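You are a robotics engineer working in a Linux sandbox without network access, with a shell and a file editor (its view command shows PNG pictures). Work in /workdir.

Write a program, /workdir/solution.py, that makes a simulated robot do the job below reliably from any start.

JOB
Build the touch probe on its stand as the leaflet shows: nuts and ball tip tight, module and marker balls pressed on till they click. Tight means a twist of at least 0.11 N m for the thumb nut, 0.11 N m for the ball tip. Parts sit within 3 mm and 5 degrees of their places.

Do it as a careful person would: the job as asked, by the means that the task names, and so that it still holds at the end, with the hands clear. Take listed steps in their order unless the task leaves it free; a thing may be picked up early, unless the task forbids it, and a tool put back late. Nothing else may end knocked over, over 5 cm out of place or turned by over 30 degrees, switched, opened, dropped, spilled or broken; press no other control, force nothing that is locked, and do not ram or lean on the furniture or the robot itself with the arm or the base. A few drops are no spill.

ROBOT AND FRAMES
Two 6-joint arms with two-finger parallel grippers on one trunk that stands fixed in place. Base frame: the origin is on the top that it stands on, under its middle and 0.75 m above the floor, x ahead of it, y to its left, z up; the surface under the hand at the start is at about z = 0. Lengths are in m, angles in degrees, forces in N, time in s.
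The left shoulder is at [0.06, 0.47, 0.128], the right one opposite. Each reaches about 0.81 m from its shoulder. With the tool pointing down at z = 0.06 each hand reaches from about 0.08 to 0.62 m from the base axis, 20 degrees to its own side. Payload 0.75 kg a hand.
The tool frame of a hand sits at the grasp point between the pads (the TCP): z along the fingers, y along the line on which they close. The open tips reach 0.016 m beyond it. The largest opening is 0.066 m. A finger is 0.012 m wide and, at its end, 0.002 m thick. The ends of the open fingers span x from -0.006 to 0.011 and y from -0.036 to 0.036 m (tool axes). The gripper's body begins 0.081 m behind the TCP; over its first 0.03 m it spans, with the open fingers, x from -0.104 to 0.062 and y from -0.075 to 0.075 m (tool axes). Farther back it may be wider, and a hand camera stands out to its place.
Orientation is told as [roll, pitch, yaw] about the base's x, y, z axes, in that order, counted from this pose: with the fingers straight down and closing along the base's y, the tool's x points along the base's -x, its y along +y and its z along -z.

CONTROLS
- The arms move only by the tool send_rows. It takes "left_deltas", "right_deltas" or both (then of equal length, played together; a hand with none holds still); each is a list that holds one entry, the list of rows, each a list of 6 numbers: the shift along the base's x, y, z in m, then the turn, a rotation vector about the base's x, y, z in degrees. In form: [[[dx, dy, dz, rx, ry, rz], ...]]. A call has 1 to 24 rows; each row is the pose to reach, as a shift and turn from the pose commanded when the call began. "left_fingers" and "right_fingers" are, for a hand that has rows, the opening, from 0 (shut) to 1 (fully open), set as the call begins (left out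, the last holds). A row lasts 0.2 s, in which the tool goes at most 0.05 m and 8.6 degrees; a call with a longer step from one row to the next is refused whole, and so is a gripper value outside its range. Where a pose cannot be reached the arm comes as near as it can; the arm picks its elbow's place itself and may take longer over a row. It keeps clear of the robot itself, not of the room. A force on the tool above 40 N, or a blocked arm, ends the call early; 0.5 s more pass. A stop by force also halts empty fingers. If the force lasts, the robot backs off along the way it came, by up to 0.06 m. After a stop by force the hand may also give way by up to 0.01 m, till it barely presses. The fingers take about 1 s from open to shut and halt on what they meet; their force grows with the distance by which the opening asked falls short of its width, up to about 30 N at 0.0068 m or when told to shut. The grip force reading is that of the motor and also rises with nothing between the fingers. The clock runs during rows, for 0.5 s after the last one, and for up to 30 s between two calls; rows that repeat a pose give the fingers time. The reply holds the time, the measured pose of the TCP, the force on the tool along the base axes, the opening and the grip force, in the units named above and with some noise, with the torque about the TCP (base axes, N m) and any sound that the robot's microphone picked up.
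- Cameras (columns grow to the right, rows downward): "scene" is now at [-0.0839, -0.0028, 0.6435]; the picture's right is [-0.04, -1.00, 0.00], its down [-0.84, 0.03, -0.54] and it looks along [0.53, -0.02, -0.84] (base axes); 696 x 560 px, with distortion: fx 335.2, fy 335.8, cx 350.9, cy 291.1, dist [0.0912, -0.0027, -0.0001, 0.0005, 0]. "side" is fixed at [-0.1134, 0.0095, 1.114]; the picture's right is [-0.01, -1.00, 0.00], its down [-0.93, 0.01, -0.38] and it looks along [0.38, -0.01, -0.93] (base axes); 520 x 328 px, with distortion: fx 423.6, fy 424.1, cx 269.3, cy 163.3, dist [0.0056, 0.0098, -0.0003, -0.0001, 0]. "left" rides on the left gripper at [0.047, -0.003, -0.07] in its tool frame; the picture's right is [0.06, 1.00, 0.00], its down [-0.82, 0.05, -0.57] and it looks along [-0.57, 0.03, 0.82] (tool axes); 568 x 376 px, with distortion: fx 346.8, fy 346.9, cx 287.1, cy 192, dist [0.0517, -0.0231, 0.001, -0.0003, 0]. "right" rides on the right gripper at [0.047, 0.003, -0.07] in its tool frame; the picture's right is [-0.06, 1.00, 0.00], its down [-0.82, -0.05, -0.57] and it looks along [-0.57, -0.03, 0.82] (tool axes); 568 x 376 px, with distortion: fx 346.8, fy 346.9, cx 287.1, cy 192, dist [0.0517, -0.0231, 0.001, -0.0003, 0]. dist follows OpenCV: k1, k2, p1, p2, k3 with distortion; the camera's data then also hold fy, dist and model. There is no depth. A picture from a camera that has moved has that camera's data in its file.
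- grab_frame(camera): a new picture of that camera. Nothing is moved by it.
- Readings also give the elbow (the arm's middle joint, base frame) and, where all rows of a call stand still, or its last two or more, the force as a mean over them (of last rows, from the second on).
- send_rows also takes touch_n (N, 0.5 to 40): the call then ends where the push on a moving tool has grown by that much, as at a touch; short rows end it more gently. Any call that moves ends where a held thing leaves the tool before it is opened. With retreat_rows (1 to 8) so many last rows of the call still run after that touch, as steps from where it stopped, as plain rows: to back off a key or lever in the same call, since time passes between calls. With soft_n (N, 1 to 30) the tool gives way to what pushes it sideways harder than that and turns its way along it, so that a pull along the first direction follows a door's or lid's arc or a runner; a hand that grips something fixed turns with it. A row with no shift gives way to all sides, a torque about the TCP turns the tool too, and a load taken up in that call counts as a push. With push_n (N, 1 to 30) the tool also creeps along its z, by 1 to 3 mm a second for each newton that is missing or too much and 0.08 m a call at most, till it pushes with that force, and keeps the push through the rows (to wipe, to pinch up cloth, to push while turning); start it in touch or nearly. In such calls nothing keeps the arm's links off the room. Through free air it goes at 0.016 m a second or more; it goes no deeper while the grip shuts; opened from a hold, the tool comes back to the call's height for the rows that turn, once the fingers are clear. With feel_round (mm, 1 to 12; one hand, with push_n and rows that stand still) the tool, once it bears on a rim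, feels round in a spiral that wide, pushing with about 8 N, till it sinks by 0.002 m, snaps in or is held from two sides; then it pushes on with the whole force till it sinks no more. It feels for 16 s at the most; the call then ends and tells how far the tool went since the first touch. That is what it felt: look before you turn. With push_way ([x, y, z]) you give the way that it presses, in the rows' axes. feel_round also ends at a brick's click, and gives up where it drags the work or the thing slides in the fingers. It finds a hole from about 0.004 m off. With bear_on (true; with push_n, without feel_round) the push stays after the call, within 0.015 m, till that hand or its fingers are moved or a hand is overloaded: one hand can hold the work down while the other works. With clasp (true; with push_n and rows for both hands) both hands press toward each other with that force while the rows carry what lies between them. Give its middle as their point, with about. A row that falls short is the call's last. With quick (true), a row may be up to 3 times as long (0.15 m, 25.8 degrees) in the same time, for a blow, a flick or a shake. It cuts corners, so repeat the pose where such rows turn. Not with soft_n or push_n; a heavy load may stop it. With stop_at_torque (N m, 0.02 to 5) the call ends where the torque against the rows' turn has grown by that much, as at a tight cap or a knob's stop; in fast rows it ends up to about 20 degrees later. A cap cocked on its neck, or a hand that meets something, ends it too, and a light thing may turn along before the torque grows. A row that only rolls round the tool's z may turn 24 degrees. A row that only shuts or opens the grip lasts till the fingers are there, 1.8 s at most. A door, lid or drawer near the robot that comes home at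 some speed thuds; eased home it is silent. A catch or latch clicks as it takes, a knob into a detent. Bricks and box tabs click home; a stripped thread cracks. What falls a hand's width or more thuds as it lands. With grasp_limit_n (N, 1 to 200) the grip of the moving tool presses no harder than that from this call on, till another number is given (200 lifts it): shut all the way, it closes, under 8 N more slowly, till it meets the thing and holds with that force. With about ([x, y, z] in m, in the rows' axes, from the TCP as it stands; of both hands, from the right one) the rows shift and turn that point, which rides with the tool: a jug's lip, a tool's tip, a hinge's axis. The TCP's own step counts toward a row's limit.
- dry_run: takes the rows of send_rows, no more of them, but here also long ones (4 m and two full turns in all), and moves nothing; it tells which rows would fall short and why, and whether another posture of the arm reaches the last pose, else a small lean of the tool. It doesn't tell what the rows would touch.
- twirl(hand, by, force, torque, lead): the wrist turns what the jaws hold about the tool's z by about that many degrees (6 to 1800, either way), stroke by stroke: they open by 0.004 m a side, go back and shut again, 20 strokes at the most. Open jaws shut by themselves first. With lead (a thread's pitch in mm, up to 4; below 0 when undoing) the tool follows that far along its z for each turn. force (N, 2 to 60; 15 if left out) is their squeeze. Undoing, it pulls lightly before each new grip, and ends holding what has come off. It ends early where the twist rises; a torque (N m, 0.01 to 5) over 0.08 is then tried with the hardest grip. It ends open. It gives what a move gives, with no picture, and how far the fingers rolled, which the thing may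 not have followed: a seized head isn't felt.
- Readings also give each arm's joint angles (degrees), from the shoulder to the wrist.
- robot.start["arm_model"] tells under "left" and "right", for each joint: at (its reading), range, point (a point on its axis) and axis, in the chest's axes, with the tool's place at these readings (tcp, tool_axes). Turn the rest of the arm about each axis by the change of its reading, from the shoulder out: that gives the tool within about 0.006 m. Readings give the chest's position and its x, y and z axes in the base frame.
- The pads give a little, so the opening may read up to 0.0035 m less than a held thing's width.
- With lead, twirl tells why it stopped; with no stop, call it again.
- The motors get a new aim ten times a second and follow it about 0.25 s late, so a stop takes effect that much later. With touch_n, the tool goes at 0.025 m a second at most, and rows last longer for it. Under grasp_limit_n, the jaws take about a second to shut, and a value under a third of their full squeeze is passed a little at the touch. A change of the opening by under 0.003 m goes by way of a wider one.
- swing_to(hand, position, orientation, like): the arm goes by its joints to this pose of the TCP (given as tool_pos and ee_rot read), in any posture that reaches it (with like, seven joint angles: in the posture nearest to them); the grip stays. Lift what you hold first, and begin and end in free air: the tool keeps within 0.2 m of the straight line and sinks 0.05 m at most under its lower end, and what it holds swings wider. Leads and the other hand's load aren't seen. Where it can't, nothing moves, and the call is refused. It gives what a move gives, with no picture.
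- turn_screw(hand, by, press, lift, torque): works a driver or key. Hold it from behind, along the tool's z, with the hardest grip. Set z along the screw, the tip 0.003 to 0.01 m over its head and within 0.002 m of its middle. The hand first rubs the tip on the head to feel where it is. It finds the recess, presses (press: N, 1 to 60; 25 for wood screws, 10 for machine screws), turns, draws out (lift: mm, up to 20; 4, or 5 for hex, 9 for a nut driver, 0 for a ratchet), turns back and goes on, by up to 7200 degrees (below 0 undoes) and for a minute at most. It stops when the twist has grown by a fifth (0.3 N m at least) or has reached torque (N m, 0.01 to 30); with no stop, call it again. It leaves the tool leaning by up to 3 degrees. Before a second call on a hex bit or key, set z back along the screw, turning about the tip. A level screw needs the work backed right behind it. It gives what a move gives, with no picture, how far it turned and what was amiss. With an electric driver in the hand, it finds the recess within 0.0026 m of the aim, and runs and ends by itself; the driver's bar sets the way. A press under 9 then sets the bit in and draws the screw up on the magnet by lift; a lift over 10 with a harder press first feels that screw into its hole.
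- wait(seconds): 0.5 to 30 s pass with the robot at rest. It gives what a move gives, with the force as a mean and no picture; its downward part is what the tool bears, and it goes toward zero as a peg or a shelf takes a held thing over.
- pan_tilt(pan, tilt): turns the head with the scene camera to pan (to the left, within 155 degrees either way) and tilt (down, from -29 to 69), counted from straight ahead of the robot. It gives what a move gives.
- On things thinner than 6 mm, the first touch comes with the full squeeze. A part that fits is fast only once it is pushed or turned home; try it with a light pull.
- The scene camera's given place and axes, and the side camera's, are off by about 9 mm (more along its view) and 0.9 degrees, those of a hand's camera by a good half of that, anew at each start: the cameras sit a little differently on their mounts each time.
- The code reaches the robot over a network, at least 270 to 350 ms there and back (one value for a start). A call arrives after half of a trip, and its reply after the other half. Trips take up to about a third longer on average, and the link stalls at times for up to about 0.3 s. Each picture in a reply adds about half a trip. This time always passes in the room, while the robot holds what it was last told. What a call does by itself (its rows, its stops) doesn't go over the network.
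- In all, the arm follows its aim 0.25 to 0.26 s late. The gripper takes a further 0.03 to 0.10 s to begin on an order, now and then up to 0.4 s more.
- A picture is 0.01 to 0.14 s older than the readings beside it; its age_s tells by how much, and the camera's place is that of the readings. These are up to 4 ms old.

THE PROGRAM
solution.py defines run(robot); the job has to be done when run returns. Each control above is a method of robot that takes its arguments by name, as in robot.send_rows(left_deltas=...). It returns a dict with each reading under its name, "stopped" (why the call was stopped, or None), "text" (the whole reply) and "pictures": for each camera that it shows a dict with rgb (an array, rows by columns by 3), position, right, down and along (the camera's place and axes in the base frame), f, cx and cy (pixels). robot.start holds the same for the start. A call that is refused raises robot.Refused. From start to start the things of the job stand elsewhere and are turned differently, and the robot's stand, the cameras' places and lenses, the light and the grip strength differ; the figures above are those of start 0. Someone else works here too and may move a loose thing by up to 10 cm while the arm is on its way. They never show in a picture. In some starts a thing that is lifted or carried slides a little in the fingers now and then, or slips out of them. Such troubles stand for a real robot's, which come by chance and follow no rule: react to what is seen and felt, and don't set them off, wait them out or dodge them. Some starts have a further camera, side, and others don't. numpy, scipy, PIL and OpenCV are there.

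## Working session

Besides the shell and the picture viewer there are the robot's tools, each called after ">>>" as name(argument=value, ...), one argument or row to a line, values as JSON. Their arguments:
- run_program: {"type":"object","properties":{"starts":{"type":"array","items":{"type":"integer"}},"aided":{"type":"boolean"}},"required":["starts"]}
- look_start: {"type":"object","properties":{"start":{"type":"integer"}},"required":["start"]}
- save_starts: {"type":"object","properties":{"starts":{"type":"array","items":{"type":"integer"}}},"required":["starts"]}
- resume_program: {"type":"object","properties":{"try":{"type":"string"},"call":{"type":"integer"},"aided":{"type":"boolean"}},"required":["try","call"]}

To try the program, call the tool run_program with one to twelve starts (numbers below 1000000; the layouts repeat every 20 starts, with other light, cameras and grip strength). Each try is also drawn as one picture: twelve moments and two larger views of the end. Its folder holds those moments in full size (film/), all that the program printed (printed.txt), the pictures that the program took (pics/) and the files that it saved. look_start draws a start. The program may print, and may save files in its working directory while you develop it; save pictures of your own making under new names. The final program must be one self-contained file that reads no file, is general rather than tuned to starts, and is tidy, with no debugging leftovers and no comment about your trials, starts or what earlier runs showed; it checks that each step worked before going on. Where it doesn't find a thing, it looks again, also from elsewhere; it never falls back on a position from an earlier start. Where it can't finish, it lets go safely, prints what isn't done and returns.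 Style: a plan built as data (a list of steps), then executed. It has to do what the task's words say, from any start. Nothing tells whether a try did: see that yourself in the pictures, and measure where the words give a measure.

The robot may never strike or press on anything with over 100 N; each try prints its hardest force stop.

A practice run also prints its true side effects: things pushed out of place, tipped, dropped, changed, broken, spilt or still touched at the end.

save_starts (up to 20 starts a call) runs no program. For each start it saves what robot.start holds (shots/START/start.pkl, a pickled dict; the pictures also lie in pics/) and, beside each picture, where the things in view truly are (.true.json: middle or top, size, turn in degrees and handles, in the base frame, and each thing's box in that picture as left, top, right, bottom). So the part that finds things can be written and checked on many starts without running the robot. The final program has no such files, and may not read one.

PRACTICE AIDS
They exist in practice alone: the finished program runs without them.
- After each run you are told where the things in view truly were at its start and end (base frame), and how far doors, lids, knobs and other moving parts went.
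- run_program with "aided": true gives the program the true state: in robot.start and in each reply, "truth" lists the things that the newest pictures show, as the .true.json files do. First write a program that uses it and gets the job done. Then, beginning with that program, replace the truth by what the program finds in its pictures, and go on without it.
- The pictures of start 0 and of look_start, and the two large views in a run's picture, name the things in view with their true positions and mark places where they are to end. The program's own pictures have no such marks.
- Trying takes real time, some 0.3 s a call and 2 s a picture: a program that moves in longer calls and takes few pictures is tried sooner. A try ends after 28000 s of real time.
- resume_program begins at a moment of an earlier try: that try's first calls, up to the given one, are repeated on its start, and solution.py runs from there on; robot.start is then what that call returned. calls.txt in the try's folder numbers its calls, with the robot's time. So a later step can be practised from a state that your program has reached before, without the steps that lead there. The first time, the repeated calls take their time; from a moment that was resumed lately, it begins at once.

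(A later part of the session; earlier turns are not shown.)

```bash
cd /workdir && cat src/a_geom.py src/b_solids.py src/c_parts.py
```

```text
"""Builds the touch probe on its stand, as the leaflet shows.

Lengths are in millimetres and angles in degrees; poses are 4 x 4 matrices.
"""
import itertools
from collections import namedtuple
from contextlib import suppress
from copy import copy
from dataclasses import dataclass
from functools import cached_property, lru_cache
from operator import attrgetter

import cv2
import numpy as np
from scipy.optimize import least_squares
from scipy.spatial.transform import Rotation

# ---------------------------------------------------------------- poses

X, Y, Z = np.eye(3)
RAD = np.pi / 180


def unit(v):
    return v / np.maximum(np.linalg.norm(v, axis=-1, keepdims=True), 1e-12)


def norm(v):
    return np.linalg.norm(v, axis=-1)


def wrap(angle, period=360.0):
    return (angle + period / 2) % period - period / 2


def shift(x=0.0, y=0.0, z=0.0):
    pose = np.eye(4)
    pose[:3, 3] = x, y, z
    return pose


def turn(rotvec):
    pose = np.eye(4)
    pose[:3, :3] = cv2.Rodrigues(np.asarray(rotvec, float) * RAD)[0]
    return pose


def spun(axis, angle):
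    """A turn about the x, y or z axis, given by its index."""
    pose, i, j = np.eye(4), (axis + 1) % 3, (axis + 2) % 3
    pose[i, i] = pose[j, j] = np.cos(angle * RAD)
    pose[j, i] = np.sin(angle * RAD)
    pose[i, j] = -pose[j, i]
    return pose


def nudge(step):
    """The pose of a shift followed by a rotation vector."""
    return shift(*step[:3]) @ turn(step[3:6])


def inv(pose):
    back = np.eye(4)
    back[:3, :3] = pose[:3, :3].T
    back[:3, 3] = -pose[:3, 3] @ pose[:3, :3]
    return back


def moved(pose, points):
    return np.asarray(points, float) @ pose[:3, :3].T + pose[:3, 3]


def rotvec(pose):
    return Rotation.from_matrix(pose[:3, :3]).as_rotvec(degrees=True)


def step_between(start, end):
    """Shift and rotation vector, in base axes, that lead from one pose to another."""
    return np.r_[end[:3, 3] - start[:3, 3], rotvec(end @ inv(start))]


def stepped(start, step):
    end = turn(step[3:]) @ start
    end[:3, 3] = start[:3, 3] + step[:3]
    return end


def about(point, step):
    """The motion, in base axes, that turns about a point and shifts it."""
    return shift(*point) @ nudge(step) @ shift(*-point)


def frame(origin, z_axis, x_hint=X):
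    """A pose with the given z axis, its x axis as near as can be to the hint."""
    z_axis = unit(np.asarray(z_axis, float))
    y_axis = np.cross(z_axis, x_hint)
    y_axis = unit(y_axis if np.linalg.norm(y_axis) > 1e-3 else np.cross(z_axis, np.roll(x_hint, 1)))
    pose = shift(*origin)
    pose[:3, :3] = np.c_[np.cross(y_axis, z_axis), y_axis, z_axis]
    return pose


def heading(angle):
    angle = np.asarray(angle, float) * RAD
    return np.stack([np.cos(angle), np.sin(angle), 0 * angle], -1)


def bearing(v):
    return np.arctan2(v[1], v[0]) / RAD


def angle_between(a, b):
    return np.arccos(np.clip(unit(a) @ unit(b), -1, 1)) / RAD


def tilt(pose):
    return angle_between(pose[:3, 2], Z)


DOWN = turn(180 * Y)
from a_geom import *

# ---------------------------------------------------------------- solids
# A solid is convex and of one colour. It has bounding planes, patches (points on its surface, with
# normals as long as the area they stand for), and it gives points and tangents on its edges.


def samples(length):
    """How many points stand for an edge of this length."""
    return int(min(max(round(2.2 * length ** 0.75), 2), 110))


def line_points(start, end):
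    count = samples(norm(end - start))
    share = (np.arange(count)[:, None] + 0.5) / count
    return np.hstack([start + share * (end - start), 0 * share + unit(end - start)])


def circle_points(centre, radius, axes=np.eye(3)):
    angles = np.linspace(0, 360, samples(6.3 * radius), endpoint=False)
    return np.hstack([centre + radius * heading(angles) @ axes.T, heading(angles + 90) @ axes.T])


def outside(across, along):
    """The distance from a solid, given the distances from its side and from its nearer end."""
    return np.hypot(np.maximum(across, 0), np.maximum(along, 0)) + np.minimum(np.maximum(across, along), 0)


class Cone:
    """An upright cylinder or truncated cone."""

    def __init__(self, colour, radius, low, high, top_radius=None, at=(0, 0), rims=(0, 1), bevel=0.25):
        self.colour, self.radii = colour, (radius, top_radius or radius)
        self.ends = np.array([[at[0], at[1], low], [at[0], at[1], high]], float)
        self.slope = (self.radii[0] - self.radii[1]) / (high - low)
        self.rims = [circle_points(self.ends[i] + (1 - 2 * i) * bevel * Z, self.radii[i] - bevel) for i in rims]
        around = heading(np.arange(0, 360, 10 if radius > 20 else 20))
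        self.corners = np.concatenate([end + r * around for end, r in zip(self.ends, self.radii)])
        normals = unit(around + self.slope * Z)
        offsets = -np.sum(normals * (self.ends[0] + np.cos(np.pi / len(around)) * radius * around), 1)
        self.planes = np.r_[np.c_[normals, offsets], [[0, 0, -1, low], [0, 0, 1, -high]]]
        share = np.pi / len(around)
        self.patches = np.concatenate(
            [np.c_[self.ends.mean(0) + np.mean(self.radii) * around, normals * 2 * share * radius * (high - low)]]
            + [np.c_[end + 0.75 * r * around, 0 * around + way * share * r * r]
               for end, r, way in zip(self.ends, self.radii, (-Z, Z))])

    def edges(self, eye):
        sight = eye - self.ends[0]
        graze = (self.radii[0] - self.slope * sight[2]) / max(np.hypot(*sight[:2]), 1e-6)
        if abs(graze) >= 1:
            return self.rims
        sides = heading(bearing(sight) + np.array([-1, 1]) * np.arccos(graze) / RAD)
        return self.rims + [line_points(*(self.ends + np.outer(self.radii, side))) for side in sides]

    def distance(self, points):
        low, high = self.ends[:, 2]
        radius = self.radii[0] - self.slope * (np.clip(points[..., 2], low, high) - low)
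        return outside(norm(points[..., :2] - self.ends[0, :2]) - radius,
                       np.maximum(low - points[..., 2], points[..., 2] - high))


class Ball:
    def __init__(self, colour, radius, height):
        self.colour, self.radius, self.centre = colour, radius, height * Z
        level = np.linspace(-1, 1, 90)[:, None]
        normals = heading(137.5 * np.arange(90)) * np.sqrt(1 - level ** 2) + level * Z
        self.corners = self.centre + radius * normals
        self.planes = np.c_[normals, -normals @ self.centre - 0.96 * radius]
        self.patches = np.c_[self.corners, normals * 4 * np.pi * radius ** 2 / 45][::2]

    def edges(self, eye):
        sight = eye - self.centre
        share = min(self.radius ** 2 / (sight @ sight), 0.9)
        return [circle_points(self.centre + share * sight, self.radius * np.sqrt(1 - share),
                              frame((0, 0, 0), sight)[:3, :3])]

    def distance(self, points):
        return norm(points - self.centre) - self.radius


class Prism:
    """An upright prism on a convex outline that runs anticlockwise."""

    def __init__(self, colour, outline, low, high, sides=None):
        self.colour, self.low, self.high = colour, low, high
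        foot, top = outline + low * Z, outline + high * Z
        self.corners = np.r_[foot, top]
        runs = np.roll(outline, -1, 0) - outline
        normals = unit(np.cross(runs, Z))
        self.planes = np.r_[np.c_[normals, -np.sum(normals * foot, 1)], [[0, 0, -1, low], [0, 0, 1, -high]]]
        lines = [(ring[i], ring[i] + runs[i]) for ring in (foot, top) for i in sides or range(len(ring))]
        self.lines = [np.concatenate([line_points(*ends) for ends in lines + ([] if sides else [*zip(foot, top)])])]
        middle = outline.mean(0)
        wedges = np.cross(outline - middle, runs) / 6
        self.patches = np.concatenate([
            np.r_[np.c_[spots + (low + high) / 2 * Z, np.cross(runs, Z) * (high - low) / 3],
                  np.c_[0.7 * spots + 0.3 * middle + high * Z, wedges],
                  np.c_[0.7 * spots + 0.3 * middle + low * Z, -wedges]]
            for spots in (outline + share * runs for share in (0.2, 0.5, 0.8))])

    def edges(self, eye):
        return self.lines

    def distance(self, points):
        return outside((points @ self.planes[:-2, :3].T + self.planes[:-2, 3]).max(-1),
                       np.maximum(self.low - points[..., 2], points[..., 2] - self.high))


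def oblong(length, width, at=(0, 0), angle=0):
    corners = np.array([[-1, -1, 0], [1, -1, 0], [1, 1, 0], [-1, 1, 0]]) * [length / 2, width / 2, 0]
    return moved(spun(2, angle), corners + [at[0], at[1], 0])


def hexagon(flats):
    return heading(np.arange(6) * 60) * flats / 3 ** 0.5


def rim(radius, height, at=(0, 0)):
    return circle_points(np.array([at[0], at[1], height], float), radius)


def border(outline, height):
    return np.concatenate([line_points(a + height * Z, b + height * Z)
                           for a, b in zip(outline, np.roll(outline, -1, 0))])


class Shape:
    """A rigid thing: solids, and marks on them such as the rims of holes."""

    def __init__(self, solids, marks=(), creases=0.35, faint=()):
        self.creases = creases  # the weight of an edge that isn't on its solid's outline
        self.faint = faint  # the indices of the solids that mirror their surroundings and hardly show
        self.solids, self.marks = list(solids), np.concatenate([np.zeros((0, 6)), *marks])
        self.corners = np.concatenate([solid.corners for solid in self.solids])
        self.patches = np.concatenate([solid.patches for solid in self.solids])
        self.colours = np.concatenate([[solid.colour] * len(solid.patches) for solid in self.solids])
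        self.height = self.corners[:, 2].max()
        self.radius = norm(self.corners[:, :2]).max()
        self.middle = Z * (self.height + self.corners[:, 2].min()) / 2
        self.size = norm(self.corners - self.middle).max()

    def entered(self, eye, points, margin=-0.35):
        """Where the rays from the eye through the points enter each solid, grown by the margin: 1 is at the point."""
        found = []
        for solid in self.solids:
            rate = solid.planes[:, :3] @ (points - eye).T + 1e-9
            cross = (margin - solid.planes[:, :3] @ eye - solid.planes[:, 3])[:, None] / rate
            enter = np.maximum(np.where(rate < 0, cross, 0).max(0), 0)
            found.append(np.where(enter < np.where(rate > 0, cross, np.inf).min(0), enter, np.inf))
        return np.array(found)

    def aspect(self, eye):
        """What an eye sees: edges with their weights, and patches with their areas and colours."""
        groups = [np.concatenate([np.zeros((0, 6)), *solid.edges(eye)]) for solid in self.solids]
        owners = np.repeat(np.arange(len(groups)), [len(group) for group in groups])
        edges = np.concatenate(groups + [self.marks])
        facing = np.sum(unit(eye - self.patches[:, :3]) * self.patches[:, 3:], 1)
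        front = np.flatnonzero(facing > 0.25 * norm(self.patches[:, 3:]))
        entered = self.entered(eye, np.r_[edges, self.patches[front]][:, :3])
        on_outline = np.isinf(entered[owners, np.arange(len(owners))])
        weights = np.where(on_outline, 1, self.creases) * np.where(np.isin(owners, self.faint), 0.3, 1)
        weights = np.r_[weights, np.ones(len(self.marks))]
        edge_seen, patch_seen = np.split(entered.min(0) > 1, [len(edges)])
        edge_seen, front = edge_seen & (weights > 0), front[patch_seen]
        return edges[edge_seen], weights[edge_seen], self.patches[front, :3], facing[front], self.colours[front]

    def distance(self, points):
        """Each point's distance from the shape; below zero inside it."""
        return np.min([solid.distance(points) for solid in self.solids], 0)
from b_solids import *

# ---------------------------------------------------------------- the parts of the probe
# Each part's frame lies at its foot, with z along its axis as it is built in.

DARK, METAL, WHITE, TEAL, GREEN, RED, BRASS, BLUE, WOOD = range(9)
THIRDS = (0, 120, 240)
STUDS = [36 * heading(angle) for angle in THIRDS]
POCKETS = [34 * heading(angle + 60) for angle in THIRDS]
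PINS = [50 * heading(angle) for angle in THIRDS]
Hold = namedtuple("Hold", "width spot direction", defaults=[0])  # direction: that of the fingers' closing line


@dataclass(eq=False)
class Kind:
    name: str
    shape: Shape
    period: int = 0  # the turn about its axis after which it looks the same; 0 if it is round
    holds: tuple = ()
    rests: tuple = (0,)  # the tilts at which it can rest on a table
    steady: int = 12  # the tilt from which it is sure to fall back on its foot
    reversible: bool = False

    @property
    def bulky(self):
        return self.shape.radius > 30


STAND = Kind("stand", Shape(
    [Prism(DARK, oblong(129.4, 129.4), 2.4, 13.4), Cone(METAL, 48.1, 25.8, 36.1)]
    + [Cone(METAL, 2.85, 36, 83, at=stud, rims=()) for stud in STUDS]
    + [Cone(METAL, 2.85, 83, 84.2, 1.9, at=stud, rims=(1,), bevel=0) for stud in STUDS],
    [border(oblong(9.2, 19.1), 36)], creases=0), 360)
MODULE = Kind("amplifier module", Shape(
    [Prism(GREEN, oblong(19.7, 25.7), 6.1, 22.9), Prism(DARK, oblong(7.8, 18), 0, 6.1)],
    [border(oblong(9.2, 9.8), 23)]), 180, (Hold(20, 18 * Z), Hold(26, 18 * Z, 90)), (0, 90, 180, 45))
RING = Kind("sensor ring", Shape(
    [Cone(DARK, 48, 0, 12)],
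    [rim(20, 12)] + [rim(3.45, 12, stud) for stud in STUDS] + [rim(10.45, 12, pocket) for pocket in POCKETS]),
    120, (Hold(28, 7 * Z - 34 * X),), steady=50)
CELL = Kind("load cell", Shape(
    [Cone(METAL, 10, 0, 6, rims=(0,)), Cone(BLUE, 10, 6, 10.3, rims=(0,), bevel=0),
     Cone(METAL, 10, 10.3, 11.7, rims=(1,)), Cone(METAL, 3.4, 11.7, 14, rims=(1,))], creases=1, faint=(0, 3)),
    0, (Hold(20, 9.6 * Z),), (0, 90, 180), 30)
PLATE = Kind("tool plate", Shape(
    [Cone(METAL, 48, 0, 7), Cone(METAL, 13, 7, 19), Prism(METAL, hexagon(10), 19, 82),
     Cone(METAL, 3, 82, 93, rims=(1,))],
    [rim(3.5, 7, stud) for stud in STUDS]), 120, [Hold(10, height * Z, 90) for height in (46, 62, 76)], (0, 117), 50)
BUSH = Kind("spring bush", Shape([Cone(TEAL, 8, 0, 10)], [rim(3.4, 0), rim(3.4, 10)]),
            0, (Hold(16, 7 * Z),), (0, 90), 30, reversible=True)
NUT = Kind("thumb nut", Shape([Cone(BRASS, 6.8, 0, 4, rims=(0,)), Cone(BRASS, 10, 4, 15)], [rim(3.5, 0), rim(3.5, 15)]),
           0, (Hold(20, 10 * Z),), (0, 90, 180), 22)
STEM = Kind("probe stem", Shape([Cone(RED, 10, 0, 55)], [rim(6, 0), rim(6, 55)]),
            0, (Hold(20, 36 * Z),), (0, 90), reversible=True)
STAR = Kind("marker star", Shape(
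    [Cone(METAL, 13.4, 0, 8, bevel=0)]
    + [Prism(METAL, oblong(47, 12, (35.5, 0), angle), 0, 8, sides=(0, 1, 2)) for angle in THIRDS]
    + [Cone(METAL, 2, 8, 14, at=pin, rims=(1,)) for pin in PINS],
    [border(hexagon(10.7), 8)]), 120, (Hold(12, 5.5 * Z + 21 * X, 90),), steady=50)
TIP = Kind("ball tip", Shape(
    [Cone(METAL, 11, 0, 14), Cone(METAL, 10, 14, 18.7, 3.85, rims=()), Cone(METAL, 3.85, 18.7, 33, rims=()),
     Ball(WHITE, 8, 39.2)], [rim(3.5, 0)], creases=0.8, faint=(2,)), 0, (Hold(22, 8.5 * Z),), (0, 95), 22)
MARKER = Kind("marker ball", Shape([Cone(DARK, 6.1, 0, 9.5, rims=(0,)), Ball(WHITE, 8, 14.8)]),
              0, (Hold(16, 12 * Z),), (0, 83))
BOARD = Kind("board", Shape([Prism(WOOD, oblong(269.4, 269.4), 0, 8)], creases=0), 90)
PEGS = (Kind("pegs of kit A", Shape([Prism(DARK, oblong(25, 38, (-60, 70)), 8, 15),
                                     Cone(METAL, 4.5, 8, 18, at=(-60, -55))]), 360),
        Kind("pegs of kit B", Shape([Cone(METAL, 2.4, 8, 14, at=(x, y)) for x in (20, -35) for y in (100, 52.5, 5)]
                                    + [Cone(METAL, 5, 8, 20, at=(20, -85))]), 360))
KIT = {RING: 1, PLATE: 1, STAR: 1, MODULE: 1, STEM: 1, BUSH: 3, NUT: 3, TIP: 1, CELL: 3, MARKER: 3}


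@dataclass(eq=False)
class Thing:
    kind: Kind
    pose: np.ndarray
    score: float = 1.0
    seat: object = None  # where on the stand it is built in
    tries: int = 0  # how often a hand has gone for it

    @property
    def middle(self):
        return moved(self.pose, self.kind.shape.middle)

    @property
    def bottom(self):
        return moved(self.pose, self.kind.shape.corners)[:, 2].min()

    @property
    def top(self):
        return moved(self.pose, self.kind.shape.corners)[:, 2].max()

    def distance(self, points):
        return self.kind.shape.distance(moved(inv(self.pose), points))

    def hides(self, eye, points, margin):
        back = inv(self.pose)
        return self.kind.shape.entered(moved(back, eye), moved(back, points), margin).min(0) < 0.99
```

```bash
cd /workdir && cat src/e_arm.py
```

```text
from d_vision import *

# ---------------------------------------------------------------- arms
# Joint angles are counted from the arm stretched level along the base's x axis: waist, shoulder,
# elbow, forearm roll, wrist pitch and wrist roll.

JOINT_LOW = np.array([-165, -175, 21, -165, 14, -165])
JOINT_HIGH = np.array([165, -12, 150, 165, 121, 165])
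STICTION = np.array([0.09, 0.75, 0.2, 0.12, 0.1, 0.1])  # how far a moving joint trails its command
SAG = np.array([0, -0.8, -0.4, 0, 0, 0])  # how far the command has to lead a joint for the arm's weight
STIFFNESS = np.array([43, 265, 227, 78, 37, 10.4])  # newton metres to the radian
LIFTING, SWING = np.array([0, -2, 0, 0, 0, 0]), np.array([0.5, 0, -0.6, 0.6, 0.9, 0.6])
LANDING_LAG = -np.sign(LIFTING + SWING) * STICTION
ROLL = np.eye(6)[5]
WIDEST = 66.0
FINGER_TIP = 15.5
TOUCH = 5.5  # the upward force, in newtons, that is more than the joints' friction
ROW_UNITS = np.array([0.001, 0.001, 0.001, 1, 1, 1])


class Mishap(Exception):
    """A move was stopped, or the hand lost what it held."""


class Linkage:
    """The kinematics of one arm."""

    def __init__(self, start, side):
        model = start["arm_model"][side]
        points = 1000 * (np.array(model["point"] + [model["tcp"]]) + start["chest position"])[[1, 3, 5, 7]]
        self.shoulder = points[0]
        self.upper, self.fore, self.hand = np.linalg.norm(np.diff(points, axis=0), axis=1)

    def frames(self, q):
        elbow = shift(*self.shoulder) @ spun(2, q[0]) @ spun(1, q[1]) @ shift(self.upper)
        wrist = elbow @ spun(1, q[2]) @ shift(self.fore)
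        tool = wrist @ spun(0, q[3]) @ spun(1, q[4]) @ spun(0, q[5]) @ shift(self.hand) @ spun(1, 90)
        return elbow, wrist, tool

    def tool(self, q):
        return self.frames(q)[2]

    def solve(self, pose):
        """The joint angles for a tool pose, with the elbow up; they may lie outside the joints' range."""
        reach = pose[:3, 3] - self.hand * pose[:3, 2] - self.shoulder
        bend = np.arccos(np.clip((reach @ reach - self.upper ** 2 - self.fore ** 2)
                                 / (2 * self.upper * self.fore), -1, 1))
        rise = (np.arctan2(reach[2], np.hypot(*reach[:2]))
                + np.arctan2(self.fore * np.sin(bend), self.upper + self.fore * np.cos(bend)))
        rest = spun(1, (rise - bend) / RAD) @ spun(2, -bearing(reach)) @ pose @ spun(1, -90)
        return np.array([bearing(reach) * RAD, -rise, bend, np.arctan2(rest[1, 0], -rest[2, 0]),
                         np.arccos(np.clip(rest[0, 0], -1, 1)), np.arctan2(rest[0, 1], rest[0, 2])]) / RAD

    def leeway(self, q, opening):
        """About how many degrees the joints are from the end of their range, or the hand from the arm's own base."""
        spare = np.minimum(q - JOINT_LOW, JOINT_HIGH - q).min()
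        if spare < 0:
            return spare
        balls = hand_balls(round(opening))
        centres = moved(self.tool(q), balls[:, :3]) - np.r_[self.shoulder[:2], 70]
        return min(spare, (outside(norm(centres[:, :2]) - 110, np.abs(centres[:, 2])) - balls[:, 3] - 12).min() / 3)


@lru_cache(maxsize=None)
def hand_balls(opening):
    """Balls (centre and radius, in the tool's frame) that fill the hand."""
    finger = []
    for depth, count in ((1.2, 4), (4, 4), (8, 4), (13, 4), (19, 3), (27, 3), (37, 3), (50, 3), (68, 2)):
        radius, inner = 0.9 + 0.175 * min(depth, 58), opening / 2 + 0.1 * min(depth, 50)
        back, front = -1.5 - 0.365 * min(depth, 58), 8.4 + 0.28 * min(depth, 58)
        for size, number in [(radius, count)] + [(2.5, 2)] * (radius > 3):
            finger += [[x, inner + size, FINGER_TIP - depth, size] for x in np.linspace(back + size, front - size, number)]
    rail = [[x, y, -97, 16] for x in (-7, 7) for y in range(-60, 61, 20)]
    camera = [[49, 0, -74, 19], [63, -14, -66, 9], [63, 14, -66, 9], [35, 0, -92, 10]]
    bracket = [[-50, 0, -120, 20], [-84, -9, -114, 22], [-84, 9, -114, 22]]
    wrist = [[0, 0, z, 34] for z in (-130, -165, -200)]
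    return np.r_[finger, np.array(finger) * [1, -1, 1, 1], rail, camera, bracket, wrist]


class Arm:
    """One arm with its hand camera. Poses are true ones: the readings as corrected by calibration."""

    def __init__(self, robot, side):
        self.robot, self.side = robot, side
        self.linkage = Linkage(robot.start, side)
        self.clicked = False  # whether a catch was heard to take, and not to come loose since
        self.read(robot.start)
        self.sag, self.landings = SAG, 0
        self.aim, self.astray = self.q + SAG, True  # the commanded joint angles, and whether the robot's differ
        self.given_mount = inv(self.linkage.tool(self.q)) @ Picture(robot.start["pictures"][side]).pose
        self.set_errors(np.zeros(18))
        self.load, self.grip = None, None
        self.casts = []

    def set_errors(self, errors):
        """Takes the errors of the joints' zeros, of the camera's mount and of the shoulder's place."""
        self.offsets = errors[:6]
        self.mount = self.given_mount @ nudge(errors[6:12])
        self.footing = about(self.linkage.shoulder, errors[12:])

    def tool(self, q):
        return self.footing @ self.linkage.tool(q + self.offsets)

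    def solve(self, pose):
        return self.linkage.solve(inv(self.footing) @ pose) - self.offsets

    def nearest(self, pose):
        """Joint angles within their range that come near to a pose."""
        q = self.solve(pose)
        return np.clip(q + max(JOINT_LOW[2] - q[2], 0) * np.array([0, -0.5, 1, 0, -0.5, 0]), JOINT_LOW, JOINT_HIGH)

    @property
    def pose(self):
        return self.tool(self.q)

    @property
    def holding(self):
        return self.load is not None and self.opening > 3

    @property
    def yaw(self):
        """The way in which the hand camera looks."""
        return bearing(-self.pose[:3, 0])

    def balls(self, q, opening):
        """Balls that fill the hand and the forearm at these joint angles."""
        elbow, wrist, tool = (self.footing @ link for link in self.linkage.frames(q + self.offsets))
        hand = hand_balls(round(opening))
        forearm = np.c_[np.linspace(elbow[:3, 3], wrist[:3, 3], 6)[2:-1], np.full(3, 38)]
        return np.r_[np.c_[moved(tool, hand[:, :3]), hand[:, 3]], forearm]

    def read(self, reply):
        pose = shift(*(1000 * np.array(reply[self.side + "_tool_pos"])))
        pose[:3, :3] = Rotation.from_euler("xyz", reply[self.side + "_ee_rot"], degrees=True).as_matrix()
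        self.q = self.linkage.solve(pose @ DOWN)
        self.opening = 1000 * reply[self.side + "_opening"]
        self.push = reply[self.side + "_ft_force"][2]
        sound = str(reply.get("heard"))
        self.clicked = "pop" not in sound and (self.clicked or "snap" in sound or "click" in sound)
        self.reply = reply
        if reply.get("stopped") or "out of reach" in reply["text"]:
            self.aim, self.astray = self.q + SAG, True

    def renew_aim(self):
        """Tells the robot the commanded pose, from which it counts the rows."""
        pose, self.astray = self.linkage.tool(self.aim), False
        angles = Rotation.from_matrix((pose @ inv(DOWN))[:3, :3]).as_euler("xyz", degrees=True)
        try:
            self.read(self.robot.swing_to(hand=self.side, position=(pose[:3, 3] / 1000).tolist(),
                                          orientation=angles.tolist(), like=self.reply[self.side + "_joint angles"]))
        except self.robot.Refused:
            self.astray = True

    def send(self, aims, opening=None, **options):
        """Plays a list of commanded joint angles as rows; tells whether they ran without the stop asked for."""
        fingers = {} if opening is None else {self.side + "_fingers": float(np.clip(opening / WIDEST, 0, 1))}
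        while len(aims):
            if self.astray:
                self.renew_aim()
            aims = [q for a, b in zip([self.aim, *aims], aims) for q in np.linspace(a, b, 1 + self.row_count(a, b))[1:]]
            start, batch, aims = self.linkage.tool(self.aim), aims[:24], aims[24:]
            rows = [(step_between(start, self.linkage.tool(aim)) * ROW_UNITS).tolist() for aim in batch]
            reply = self.robot.send_rows(**{self.side + "_deltas": [rows]}, **fingers, **options)
            stopped, self.aim = reply["stopped"], batch[-1]
            self.read(reply)
            if (self.load and not self.holding) or (stopped and not options):
                raise Mishap
            if stopped:
                return False
        return True

    def row_count(self, start, end):
        if np.allclose(start[:5], end[:5]):
            return 1 + int(abs(end[5] - start[5]) / 23)
        step = step_between(self.linkage.tool(start), self.linkage.tool(end))
        return 1 + int(max(norm(step[:3]) / 45, max(norm(step[3:]), np.abs(end - start).max() / 2) / 8.2))

    def paced(self, way, pace):
        """Rows along a way through joint angles, with a gentle start and end."""
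        fine = np.concatenate([np.linspace(a, b, 12) for a, b in zip(way, way[1:])])
        poses = [self.linkage.tool(q) for q in fine]
        steps = np.array([step_between(a, b) for a, b in zip(poses, poses[1:])])
        length = np.r_[0, np.cumsum(np.maximum(norm(steps[:, :3]) / pace, norm(steps[:, 3:]) / 8) + 1e-9)]
        speeds = np.full(1, 0.25)
        while speeds.sum() < length[-1]:
            count = np.arange(len(speeds) + 1)
            speeds = np.minimum(np.minimum(0.4 * (count + 1), 0.3 * (count[::-1] + 0.7)), 1)
        marks = np.cumsum(speeds) * length[-1] / speeds.sum()
        return list(np.array([np.interp(marks, length, joint) for joint in fine.T]).T)

    def move(self, way, opening=None, pace=45.0):
        """Goes by way of the given joint angles, with commands that allow for the joints' friction."""
        change = way[-1] - (self.q if len(way) == 1 else way[-2])
        lead = self.sag + np.where(np.abs(change) > 0.03, np.sign(change) * STICTION, 0)
        self.landings = 0
        self.send(self.paced([self.aim] + [q + lead for q in way], pace), opening)

    def back_off(self, offset, opening=None):
        """Goes a short way in a straight line."""
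        shares = np.linspace(0, 1, 2 + int(norm(offset) / 14))
        self.move([self.nearest(shift(*(share * offset)) @ self.pose) for share in shares], opening, 12)

    def land(self, pose, opening=None, free=True):
        """Swings up and comes straight down to a pose; returns by how much the fingertips miss it.

        The joints then always arrive from the same side, so they lag much as they did the last time.
        Where the way may not be free, only the miss to the side tells of that lag.
        """
        rows = [self.nearest(shift(z=16 * share) @ pose) + share * LIFTING + self.sag + LANDING_LAG
                for share in (1, 0.7, 0.45, 0.27, 0.14, 0.06, 0)]
        self.send(rows[:1] * (1 if self.push < TOUCH - 1 else 4) + [rows[0] + SWING] * 2 + rows, opening)
        miss = moved(self.pose, FINGER_TIP * Z) - moved(pose, FINGER_TIP * Z)
        self.landings += 1
        if self.astray:
            raise Mishap
        if free:
            self.sag = self.sag + max(self.landings ** -0.7, 0.4) * (self.nearest(pose) - self.q)
        else:
            self.sag = self.sag + 0.35 * (self.solve(shift(*-miss[:2].clip(-2, 2)) @ self.pose) - self.q)
        self.sag = self.sag.clip(SAG - 1.8, SAG + 1.8)
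        return miss

    def lower(self, depth):
        """Goes on straight down."""
        way = [self.aim + self.solve(shift(z=-down) @ self.pose) - self.q for down in np.linspace(0, depth, 4)]
        self.send(self.paced(way, 5))

    def press(self, spot, force):
        """Presses down by so many newtons more with a spot of the tool."""
        heights = np.array([moved(self.tool(self.q + joint), spot)[2] for joint in 0.01 * np.eye(6)])
        levers = (heights - moved(self.pose, spot)[2]) / (0.01 * RAD) / 1000
        self.send(np.linspace(self.aim, self.aim - force * levers / STIFFNESS / RAD, 4)[1:])

    def relax(self):
        """Takes the strain out of the arm."""
        self.send(np.linspace(self.aim, self.q + self.sag, 4)[1:])

    def set_fingers(self, opening, **options):
        self.send([self.aim] * 2, opening, **options)

    def look(self):
        picture = Picture(self.robot.grab_frame(camera=self.side)["pictures"][self.side])
        picture.arm, picture.q = self, self.linkage.solve(picture.pose @ inv(self.given_mount))
        self.q = picture.q
        picture.pose = self.pose @ self.mount
        picture.cover_fingers(self.pose, self.opening)
        self.casts = (self.casts + [picture.cast])[:15]
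        picture.cast = np.median(self.casts, 0)
        return picture
```

```bash
cd /workdir && cat src/d_vision.py src/f_world.py
```

```text
from c_parts import *

# ---------------------------------------------------------------- pictures

FINGER_COVER = np.array([[8.1, 0, 16.3], [8.3, 1.7, 14.3], [17.6, 22.5, -32], [23.3, 20, -43.7],
                         [23.3, 60, -43.7], [-25, 90, -46], [-24, 6, -46], [-1.7, -0.2, 14.6]])
SCORE = attrgetter("score")
Trace = namedtuple("Trace", "points pixels normals weights patches areas colours")


def doubts(place, lean, spin=None):
    """The covariance of a pose in base axes, from its likely errors of place, lean and spin."""
    return np.diag(np.r_[np.ones(3) * place, lean, lean, lean if spin is None else spin] ** 2)


class Picture:
    """A camera's picture, with the means to match shapes against it."""

    def __init__(self, shot, pose=None):
        self.rgb = np.asarray(shot["rgb"], np.uint8)
        self.focal = np.array([shot["f"], shot.get("fy", shot["f"])])
        self.centre = np.array([shot["cx"], shot["cy"]])
        self.lens = np.array(shot.get("dist", np.zeros(5)), float)
        self.pose = frame(1000 * np.array(shot["position"]), shot["along"], shot["right"]) if pose is None else pose
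        self.clear = np.ones(self.rgb.shape[:2], np.uint8)

    @property
    def eye(self):
        return self.pose[:3, 3]

    def cover_fingers(self, tool, opening):
        for side in (-1, 1):
            outline = self.pixels(moved(tool, (FINGER_COVER + opening / 2 * Y) * [1, side, 1]))
            cv2.fillPoly(self.clear, [np.round(outline).astype(np.int32)], 0)
        self.clear = cv2.erode(self.clear, np.ones((5, 5), np.uint8))

    def pixels(self, points):
        local = (points - self.eye) @ self.pose[:3, :3]
        flat = local[..., :2] / np.maximum(local[..., 2:], 1)
        square = np.minimum(np.sum(flat ** 2, -1, keepdims=True), 2.5)
        return flat * (1 + square * (self.lens[0] + square * self.lens[1])) * self.focal + self.centre

    def ground(self, pixels, height):
        """Where the rays through the pixels reach a height."""
        matrix = np.array([[self.focal[0], 0, self.centre[0]], [0, self.focal[1], self.centre[1]], [0, 0, 1]])
        flat = cv2.undistortPoints(np.asarray(pixels, float).reshape(-1, 1, 2), matrix, self.lens)[:, 0]
        rays = np.c_[flat, np.ones(len(flat))] @ self.pose[:3, :3].T
        return self.eye + rays * (height - self.eye[2]) / np.minimum(rays[:, 2:], -0.01)

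    def scale(self, point):
        """Pixels to the millimetre at a point."""
        return self.focal[0] / max((point - self.eye) @ self.pose[:3, 2], 1)

    def shows(self, points, others=()):
        """Which of the points lie in the picture, hidden neither by the fingers nor by other things."""
        column, row = np.round(self.pixels(points)).astype(int).T
        shown = (column > 2) & (column < self.clear.shape[1] - 3) & (row > 2) & (row < self.clear.shape[0] - 3)
        shown[shown] = self.clear[row[shown], column[shown]] > 0
        for other in others:
            near = shown & (norm(np.cross(unit(points - self.eye), other.middle - self.eye)) < other.kind.shape.size)
            if near.any():
                shown[near] = ~other.hides(self.eye, points[near], 0.3)
        return shown

    @cached_property
    def cast(self):
        """The camera's colour cast, taken from the white table cloth."""
        colours = self.rgb[self.clear > 0][::7] + 1.0
        low, high = np.percentile(colours[:, 2], [75, 93])
        cloth = np.median(colours[(colours[:, 2] >= low) & (colours[:, 2] <= high)], 0)
        return cloth / cloth.mean()

    @cached_property
    def smooth(self):
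        """The picture, rid of some noise and scaled so that the table cloth is grey and about 200 bright."""
        image = cv2.GaussianBlur((self.rgb / self.cast).astype(np.float32), (0, 0), 0.6)
        return image * np.float32(200 / (np.percentile(image[self.clear > 0][::7].max(1), 85) + 1))

    def grain(self, blur):
        """The direction of the edges, as cosine and sine of twice its angle; zero where there are none."""
        blurred = cv2.GaussianBlur(self.smooth, (0, 0), blur)
        across, down = cv2.Sobel(blurred, -1, 1, 0) / 8, cv2.Sobel(blurred, -1, 0, 1) / 8
        a, b, c = (across ** 2).mean(2), (down ** 2).mean(2), (across * down).mean(2)
        return np.array([a - b, 2 * c]) / (a + b + (blurred.mean(2) + 30) / np.float32(18 * blur))

    @cached_property
    def layers(self):
        """The coarse grain, followed by how much each pixel looks like each colour."""
        return np.concatenate([(100 * self.grain(1.3)).astype(np.int8), colour_layers(self.smooth / 200)]) * (self.clear > 0)

    def trace(self, thing, others=()):
        """The edges of a thing that should show (points, pixels, normals, weights), and its patches."""
        edges, weights, patches, areas, colours = thing.kind.shape.aspect(moved(inv(thing.pose), self.eye))
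        points, patches = moved(thing.pose, edges[:, :3]), moved(thing.pose, patches)
        edge_shown, patch_shown = np.split(
            self.shows(np.r_[points, patches], [other for other in others if other is not thing]), [len(points)])
        points, ahead = points[edge_shown], 0.1 * edges[edge_shown, 3:] @ thing.pose[:3, :3].T
        pixels = self.pixels(points)
        runs = self.pixels(points + ahead) - pixels
        foreshortened = np.minimum(norm(runs) / (0.08 * self.scale(thing.middle)), 1)
        return Trace(points, pixels, unit(runs)[:, ::-1] * [-1, 1], weights[edge_shown] * foreshortened,
                     self.pixels(patches[patch_shown]), areas[patch_shown], colours[patch_shown])

    def tally(self, layers, pixels, weights, reach):
        """The weighted sum of the layers' values at the pixels, for every shift within reach."""
        spots = np.round(pixels[:, ::-1]).astype(int)
        low, high, shape = spots.min(0) - reach, spots.max(0) + reach + 1, np.array(self.clear.shape)
        inside = tuple(slice(a, b) for a, b in zip(np.maximum(low, 0), high))
        padding = np.maximum([-low, high - shape], 0).T.ravel()
        total = 0
        for layer in set(layers):
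            kernel = np.zeros(high - low - 2 * reach, np.float32)
            np.add.at(kernel, tuple((spots[layers == layer] - low - reach).T), weights[layers == layer])
            window = cv2.copyMakeBorder(self.layers[layer][inside].astype(np.float32), *padding, cv2.BORDER_CONSTANT)
            total = total + cv2.matchTemplate(window, kernel, cv2.TM_CCORR) / 100
        return total

    def scores(self, thing, offsets, others=(), play=0.0):
        """How well a thing's edges and colours match at each of some offsets, give or take the play."""
        trace = self.trace(thing, others)
        if len(trace.pixels) < 12 or not len(trace.patches):
            return np.zeros(len(offsets))
        a, b = trace.normals.T
        share = trace.weights / (trace.weights.sum() + 6)
        totals = np.sqrt(np.bincount(trace.colours, trace.areas))
        shifts = np.round(self.pixels(thing.middle + offsets) - self.pixels(thing.middle)).astype(int).clip(-700, 700)
        reach = np.abs(shifts).max() + 2
        edges = self.tally(np.repeat([0, 1], len(share)), np.r_[trace.pixels, trace.pixels],
                           np.r_[share * (a * a - b * b), share * 2 * a * b], reach)
        tint = self.tally(trace.colours + 2, trace.patches, trace.areas / totals[trace.colours] / totals.sum(), reach)
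        scores = (0.1 + 0.9 * edges) * (0.6 + 0.4 * tint)
        scores = cv2.dilate(scores, np.ones((1 + 2 * round(play * self.scale(thing.middle)),) * 2, np.uint8))
        return scores[shifts[:, 1] + reach, shifts[:, 0] + reach]

    def edge_offsets(self, pixels, normals, reach):
        """How far along each normal the likeliest edge lies, and how clear it is."""
        steps = np.arange(-int(2 * reach) - 2, int(2 * reach) + 3) / 2
        profile = 0
        for aside in (-1.2, 0, 1.2):
            spots = (pixels + aside * normals[:, ::-1] * [-1, 1])[:, None] + normals[:, None] * steps[:, None]
            profile = profile + cv2.remap(self.smooth, spots.astype(np.float32), None, cv2.INTER_CUBIC,
                                          borderMode=cv2.BORDER_REPLICATE) / 3
        slope = norm(profile[:, 2:] - profile[:, :-2]) / np.sqrt((profile.mean((1, 2))[:, None] + 30) / 55)
        before, here, after, steps = slope[:, :-2], slope[:, 1:-1], slope[:, 2:], steps[2:-2]
        merit = ((here >= before) & (here > after) & (here > 2)) * np.sqrt(here) * np.exp(-(steps / reach) ** 2)
        best = np.arange(len(pixels)), merit.argmax(1)
        between = (before - after)[best] / np.minimum((before - 2 * here + after)[best], -1e-6) / 4
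        return steps[best[1]] + np.clip(between, -1, 1), (merit[best] > 0) * here[best] ** 2 / (here[best] ** 2 + 16)

    def fit(self, things, doubt, others=(), reach=4.0, pivot=None):
        """The motion that lays the things' edges on those of the picture, the doubt left, and the share that fits."""
        pivot = things[0].middle if pivot is None else pivot
        others = [other for other in others if other not in things]
        step, prior = np.zeros(6), np.linalg.inv(doubt)
        for span in np.geomspace(reach, 1.5, 7):
            shifted = [Thing(thing.kind, about(pivot, step) @ thing.pose) for thing in things]
            traces = [self.trace(thing, shifted + others) for thing in shifted]
            points, pixels, normals, weights = (np.concatenate([trace[i] for trace in traces]) for i in range(4))
            if len(points) < 12:
                return np.eye(4), doubt, 0.0
            offsets, clarity = self.edge_offsets(pixels, normals, span)
            trust = weights * clarity / (1 + (3 * offsets / span) ** 2) ** 2 / (0.5 * span) ** 2
            rates = np.array([np.sum((self.pixels(moved(about(pivot + step[:3], way), points)) - pixels) * normals, 1)
                              for way in 0.01 * np.eye(6)]) / 0.01
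            known = prior + (rates * trust) @ rates.T
            step = step + np.linalg.solve(known, rates @ (trust * offsets) - prior @ step)
        fitting = weights * np.sqrt(clarity) * np.exp(-(offsets / 1.1) ** 2)
        return about(pivot, step), np.linalg.inv(known), fitting.sum() / (weights.sum() + 3)


def colour_layers(image):
    """How much each pixel looks like each colour, from -100 to 100."""
    def rising(value, low, high):
        return np.clip(200 * (value - low) / (high - low) - 100, -100, 100).astype(np.int8)

    logs, bright = np.log(image + 0.08), image.max(2)
    red, blue = logs[..., 0] - logs[..., 1], logs[..., 2] - logs[..., 1]
    grey = rising(np.hypot(red, blue), 0.3, 0.12)
    tests = {DARK: [rising(bright, 0.65, 0.35), grey],
             METAL: [75 + rising(bright, 1.0, 0.65) // 4, rising(bright, 0.08, 0.25), np.maximum(grey, -50)],
             WHITE: [rising(bright, 0.4, 0.7), grey],
             TEAL: [rising(red, -0.05, -0.3), rising(blue, -0.25, -0.1), rising(blue, 0.3, 0.15)],
             GREEN: [rising(red, -0.05, -0.25), rising(blue, -0.08, -0.25)],
             RED: [rising(red, 0.35, 0.65), rising(red + blue, 0.1, 0.4)],
             BRASS: [rising(blue, -0.35, -0.6), rising(red, -0.1, 0.05)],
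             BLUE: [rising(blue, -0.05, 0.2), rising(blue + red, -0.25, -0.05)],
             WOOD: [rising(red - blue, 0.12, 0.3), rising(bright, 0.2, 0.5)]}
    return np.array([np.min(tests[colour], 0) for colour in sorted(tests)])


def matches(kind, poses, pictures, reach, heights=(0,), others=(), play=0.0):
    """Shifts a kind of thing from each pose to where the pictures match it best; the best comes first."""
    scale = max(picture.scale(poses[0][:3, 3]) for picture in pictures)
    across = np.linspace(-reach, reach, 2 * min(int(reach * scale) + 1, 70) + 1)
    offsets = np.stack(np.meshgrid(across, across, heights), -1).reshape(-1, 3)
    straying = 0.01 * (norm(offsets) / (reach + 1)) ** 2
    found = []
    for pose in poses:
        scores = np.mean([picture.scores(Thing(kind, pose), offsets, others, play) for picture in pictures], 0)
        found.append(Thing(kind, shift(*offsets[np.argmax(scores - straying)]) @ pose, scores.max()))
    return sorted(found, key=lambda thing: -thing.score)
from e_arm import *

# ---------------------------------------------------------------- the workplace

WORK_DEPTHS = (20, 110), (195, 218)  # heights, and the free room behind the stand's middle at each
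MAST = Kind("mast", Shape([Cone(DARK, 58, 0, 25), Cone(DARK, 25, 25, 700)]))
ARM_BASE = Kind("arm base", Shape([Cone(DARK, 108, 0, 15), Cone(DARK, 75, 15, 150)]))
CAMERA, LINE_OF_SIGHT = np.array([47, 0, -70]), np.array([-0.53, 0, 0.848])  # in the tool's frame


def view_pose(point, yaw, lean, spot):
    """The tool pose that has a point at a spot of its frame. A lean above zero makes the camera look steeper."""
    return shift(*point) @ spun(2, yaw) @ spun(1, lean) @ DOWN @ shift(*-np.asarray(spot, float))


class World:
    """What stands where, and how to move among it."""

    def __init__(self, robot):
        self.robot = robot
        self.arms = [Arm(robot, side) for side in ("left", "right")]
        self.fixtures = [Thing(MAST, np.eye(4))] + [Thing(ARM_BASE, shift(*arm.linkage.shoulder[:2]))
                                                    for arm in self.arms]
        self.stand, self.parts, self.boards = None, [], []
        self.phantoms = []  # things that weren't there on a closer look
        self.fallen = set()  # the kinds of which a part has been out of the hand where it wasn't meant to be
        self.latched = set()  # the seats in which a part has clicked
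        self.leads = []  # places round which to look for missing parts
        self.busy = set(self.arms)
        self.chance = np.random.default_rng(0)

    @property
    def assembly(self):
        return [part for part in self.parts if part.seat or part is self.stand]

    @property
    def loose(self):
        return [part for part in self.parts if part not in self.assembly]

    def lacking(self, kind):
        return KIT[kind] - sum(part.kind is kind for part in self.parts)

    def lose(self, part):
        self.parts.remove(part)
        self.leads.append(part.middle)

    def host(self, seat):
        return next(part for part in self.assembly if part.kind is seat.host)

    def place(self, seat, height=0.0):
        return shift(z=height) @ self.host(seat).pose @ seat.pose

    def whim(self, size):
        """A random amount, so that a thing tried again isn't tried in just the same way."""
        return self.chance.uniform(-size, size)

    def nearest_arm(self, point):
        return min(self.arms, key=lambda arm: norm(point - arm.linkage.shoulder))

    def floor(self, point):
        """The height of the table, board or level of the stand at a point."""
        column = point * [1, 1, 0] + np.arange(0, 65, 0.5)[:, None] * Z
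        return max([0] + [column[thing.distance(column) < 0.2, 2].max(initial=0) for thing in self.boards + self.assembly
                          if max(norm((point - thing.middle)[:2]), 40) < thing.kind.shape.radius])

    def gaps(self, balls, ignore=()):
        """The gap between a set of balls and each thing near them, the table first."""
        gaps = [(balls[:, 2] - balls[:, 3]).min()]
        for thing in self.fixtures + self.boards + self.parts:
            near = balls[norm(balls[:, :3] - thing.middle) - balls[:, 3] < thing.kind.shape.size + 20]
            if len(near) and thing not in ignore:
                gaps.append((thing.distance(near[:, :3]) - near[:, 3]).min())
        return np.array(gaps)

    def overreach(self, balls):
        """How far the balls that are low enough to meet something reach beyond the work area."""
        low = balls[balls[:, 2] - balls[:, 3] < 270]
        if self.stand is None or not len(low):
            return 0.0
        depths = low[:, 0] + low[:, 3] - self.stand.pose[0, 3]
        return max((depths - np.interp(low[:, 2], *WORK_DEPTHS)).max(), 0.0)

    def swept(self, arm, way, opening):
        """The balls of the hand and of its load all along a way."""
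        stops = [way[0]] + [q for a, b in zip(way, way[1:])
                            for q in np.linspace(a, b, 2 + int(np.abs(b - a) @ [0.6, 0.6, 0.4, 0.3, 0.3, 0.1]))[1:]]
        balls = [arm.balls(q, opening) for q in stops]
        if arm.load:
            corners = moved(arm.grip, arm.load.kind.shape.corners[::3])
            balls += [np.c_[moved(arm.tool(q), corners), np.zeros(len(corners))] for q in stops]
        return np.concatenate(balls)

    def travel(self, arm, pose, opening=None):
        """Takes the tool to a pose by the lowest way that is clear, after parking the other arm."""
        self.clear_hands(arm)
        self.busy = {arm}
        self.fly(arm, pose, opening)

    def clear_hands(self, but=None):
        """Parks the arms."""
        for arm in self.arms:
            if arm in self.busy and arm is not but:
                x, y, _ = arm.linkage.shoulder
                self.fly(arm, shift(x + 190, y, 260) @ DOWN)
                self.busy.remove(arm)
        return True

    def fly(self, arm, pose, opening=None):
        ends = [arm.q, arm.nearest(pose)]
        widest, ignore = max(arm.opening, opening or 0), [arm.load]
        at_ends = np.concatenate([self.swept(arm, [q], widest) for q in ends])
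        wanted = min(18, self.gaps(at_ends, ignore).min() - 2)
        heights = [arm.linkage.frames(q)[1][2, 3] for q in ends]
        for height in [0, *np.arange(min(heights) + 40, 480, 40), 480]:
            rise, fall = ([arm.nearest(shift(z=z) @ arm.tool(q))
                           for z in np.linspace(0, max(height - start, 0), 4)[1:] if z > 0]
                          for q, start in zip(ends, heights))
            way = [*rise, *fall[::-1], ends[1]]
            balls = self.swept(arm, [arm.q] + way, widest)
            if self.gaps(balls, ignore).min() >= wanted and self.overreach(balls) <= self.overreach(at_ends) + 8:
                break
        arm.move(way, opening)

    def viewpoint(self, arm, point, distance, yaw, lean, screens=()):
        """The reachable view of a point, past the screens, that is nearest to the wished yaw and lean, or None."""
        options = sorted(itertools.product(range(-180, 180, 20), range(-50, 31, 10)),
                         key=lambda option: abs(option[0]) + 2.5 * abs(option[1] - lean))
        for turned, leaned in options:
            pose = view_pose(point, yaw + turned, leaned, CAMERA + distance * LINE_OF_SIGHT)
            q = arm.solve(pose)
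            if arm.linkage.leeway(q, WIDEST) > 4 and not any(one.hides(moved(pose, CAMERA), point[None], 7) for one in screens):
                balls = arm.balls(q, WIDEST)
                if self.gaps(balls).min() > 14 and self.overreach(balls) <= self.overreach(np.r_[point, 10][None]):
                    return pose
        return self.viewpoint(arm, point, distance, yaw, lean) if screens else None

    def look_from(self, arm, pose):
        self.travel(arm, pose, WIDEST)
        return arm.look()

    def look_at(self, arm, point, distance, yaw, lean, screens=()):
        """A list that holds a picture of a point, or nothing if the arm has no view of it."""
        pose = self.viewpoint(arm, point, distance, yaw, lean, screens)
        return [] if pose is None else [self.look_from(arm, pose)]
```

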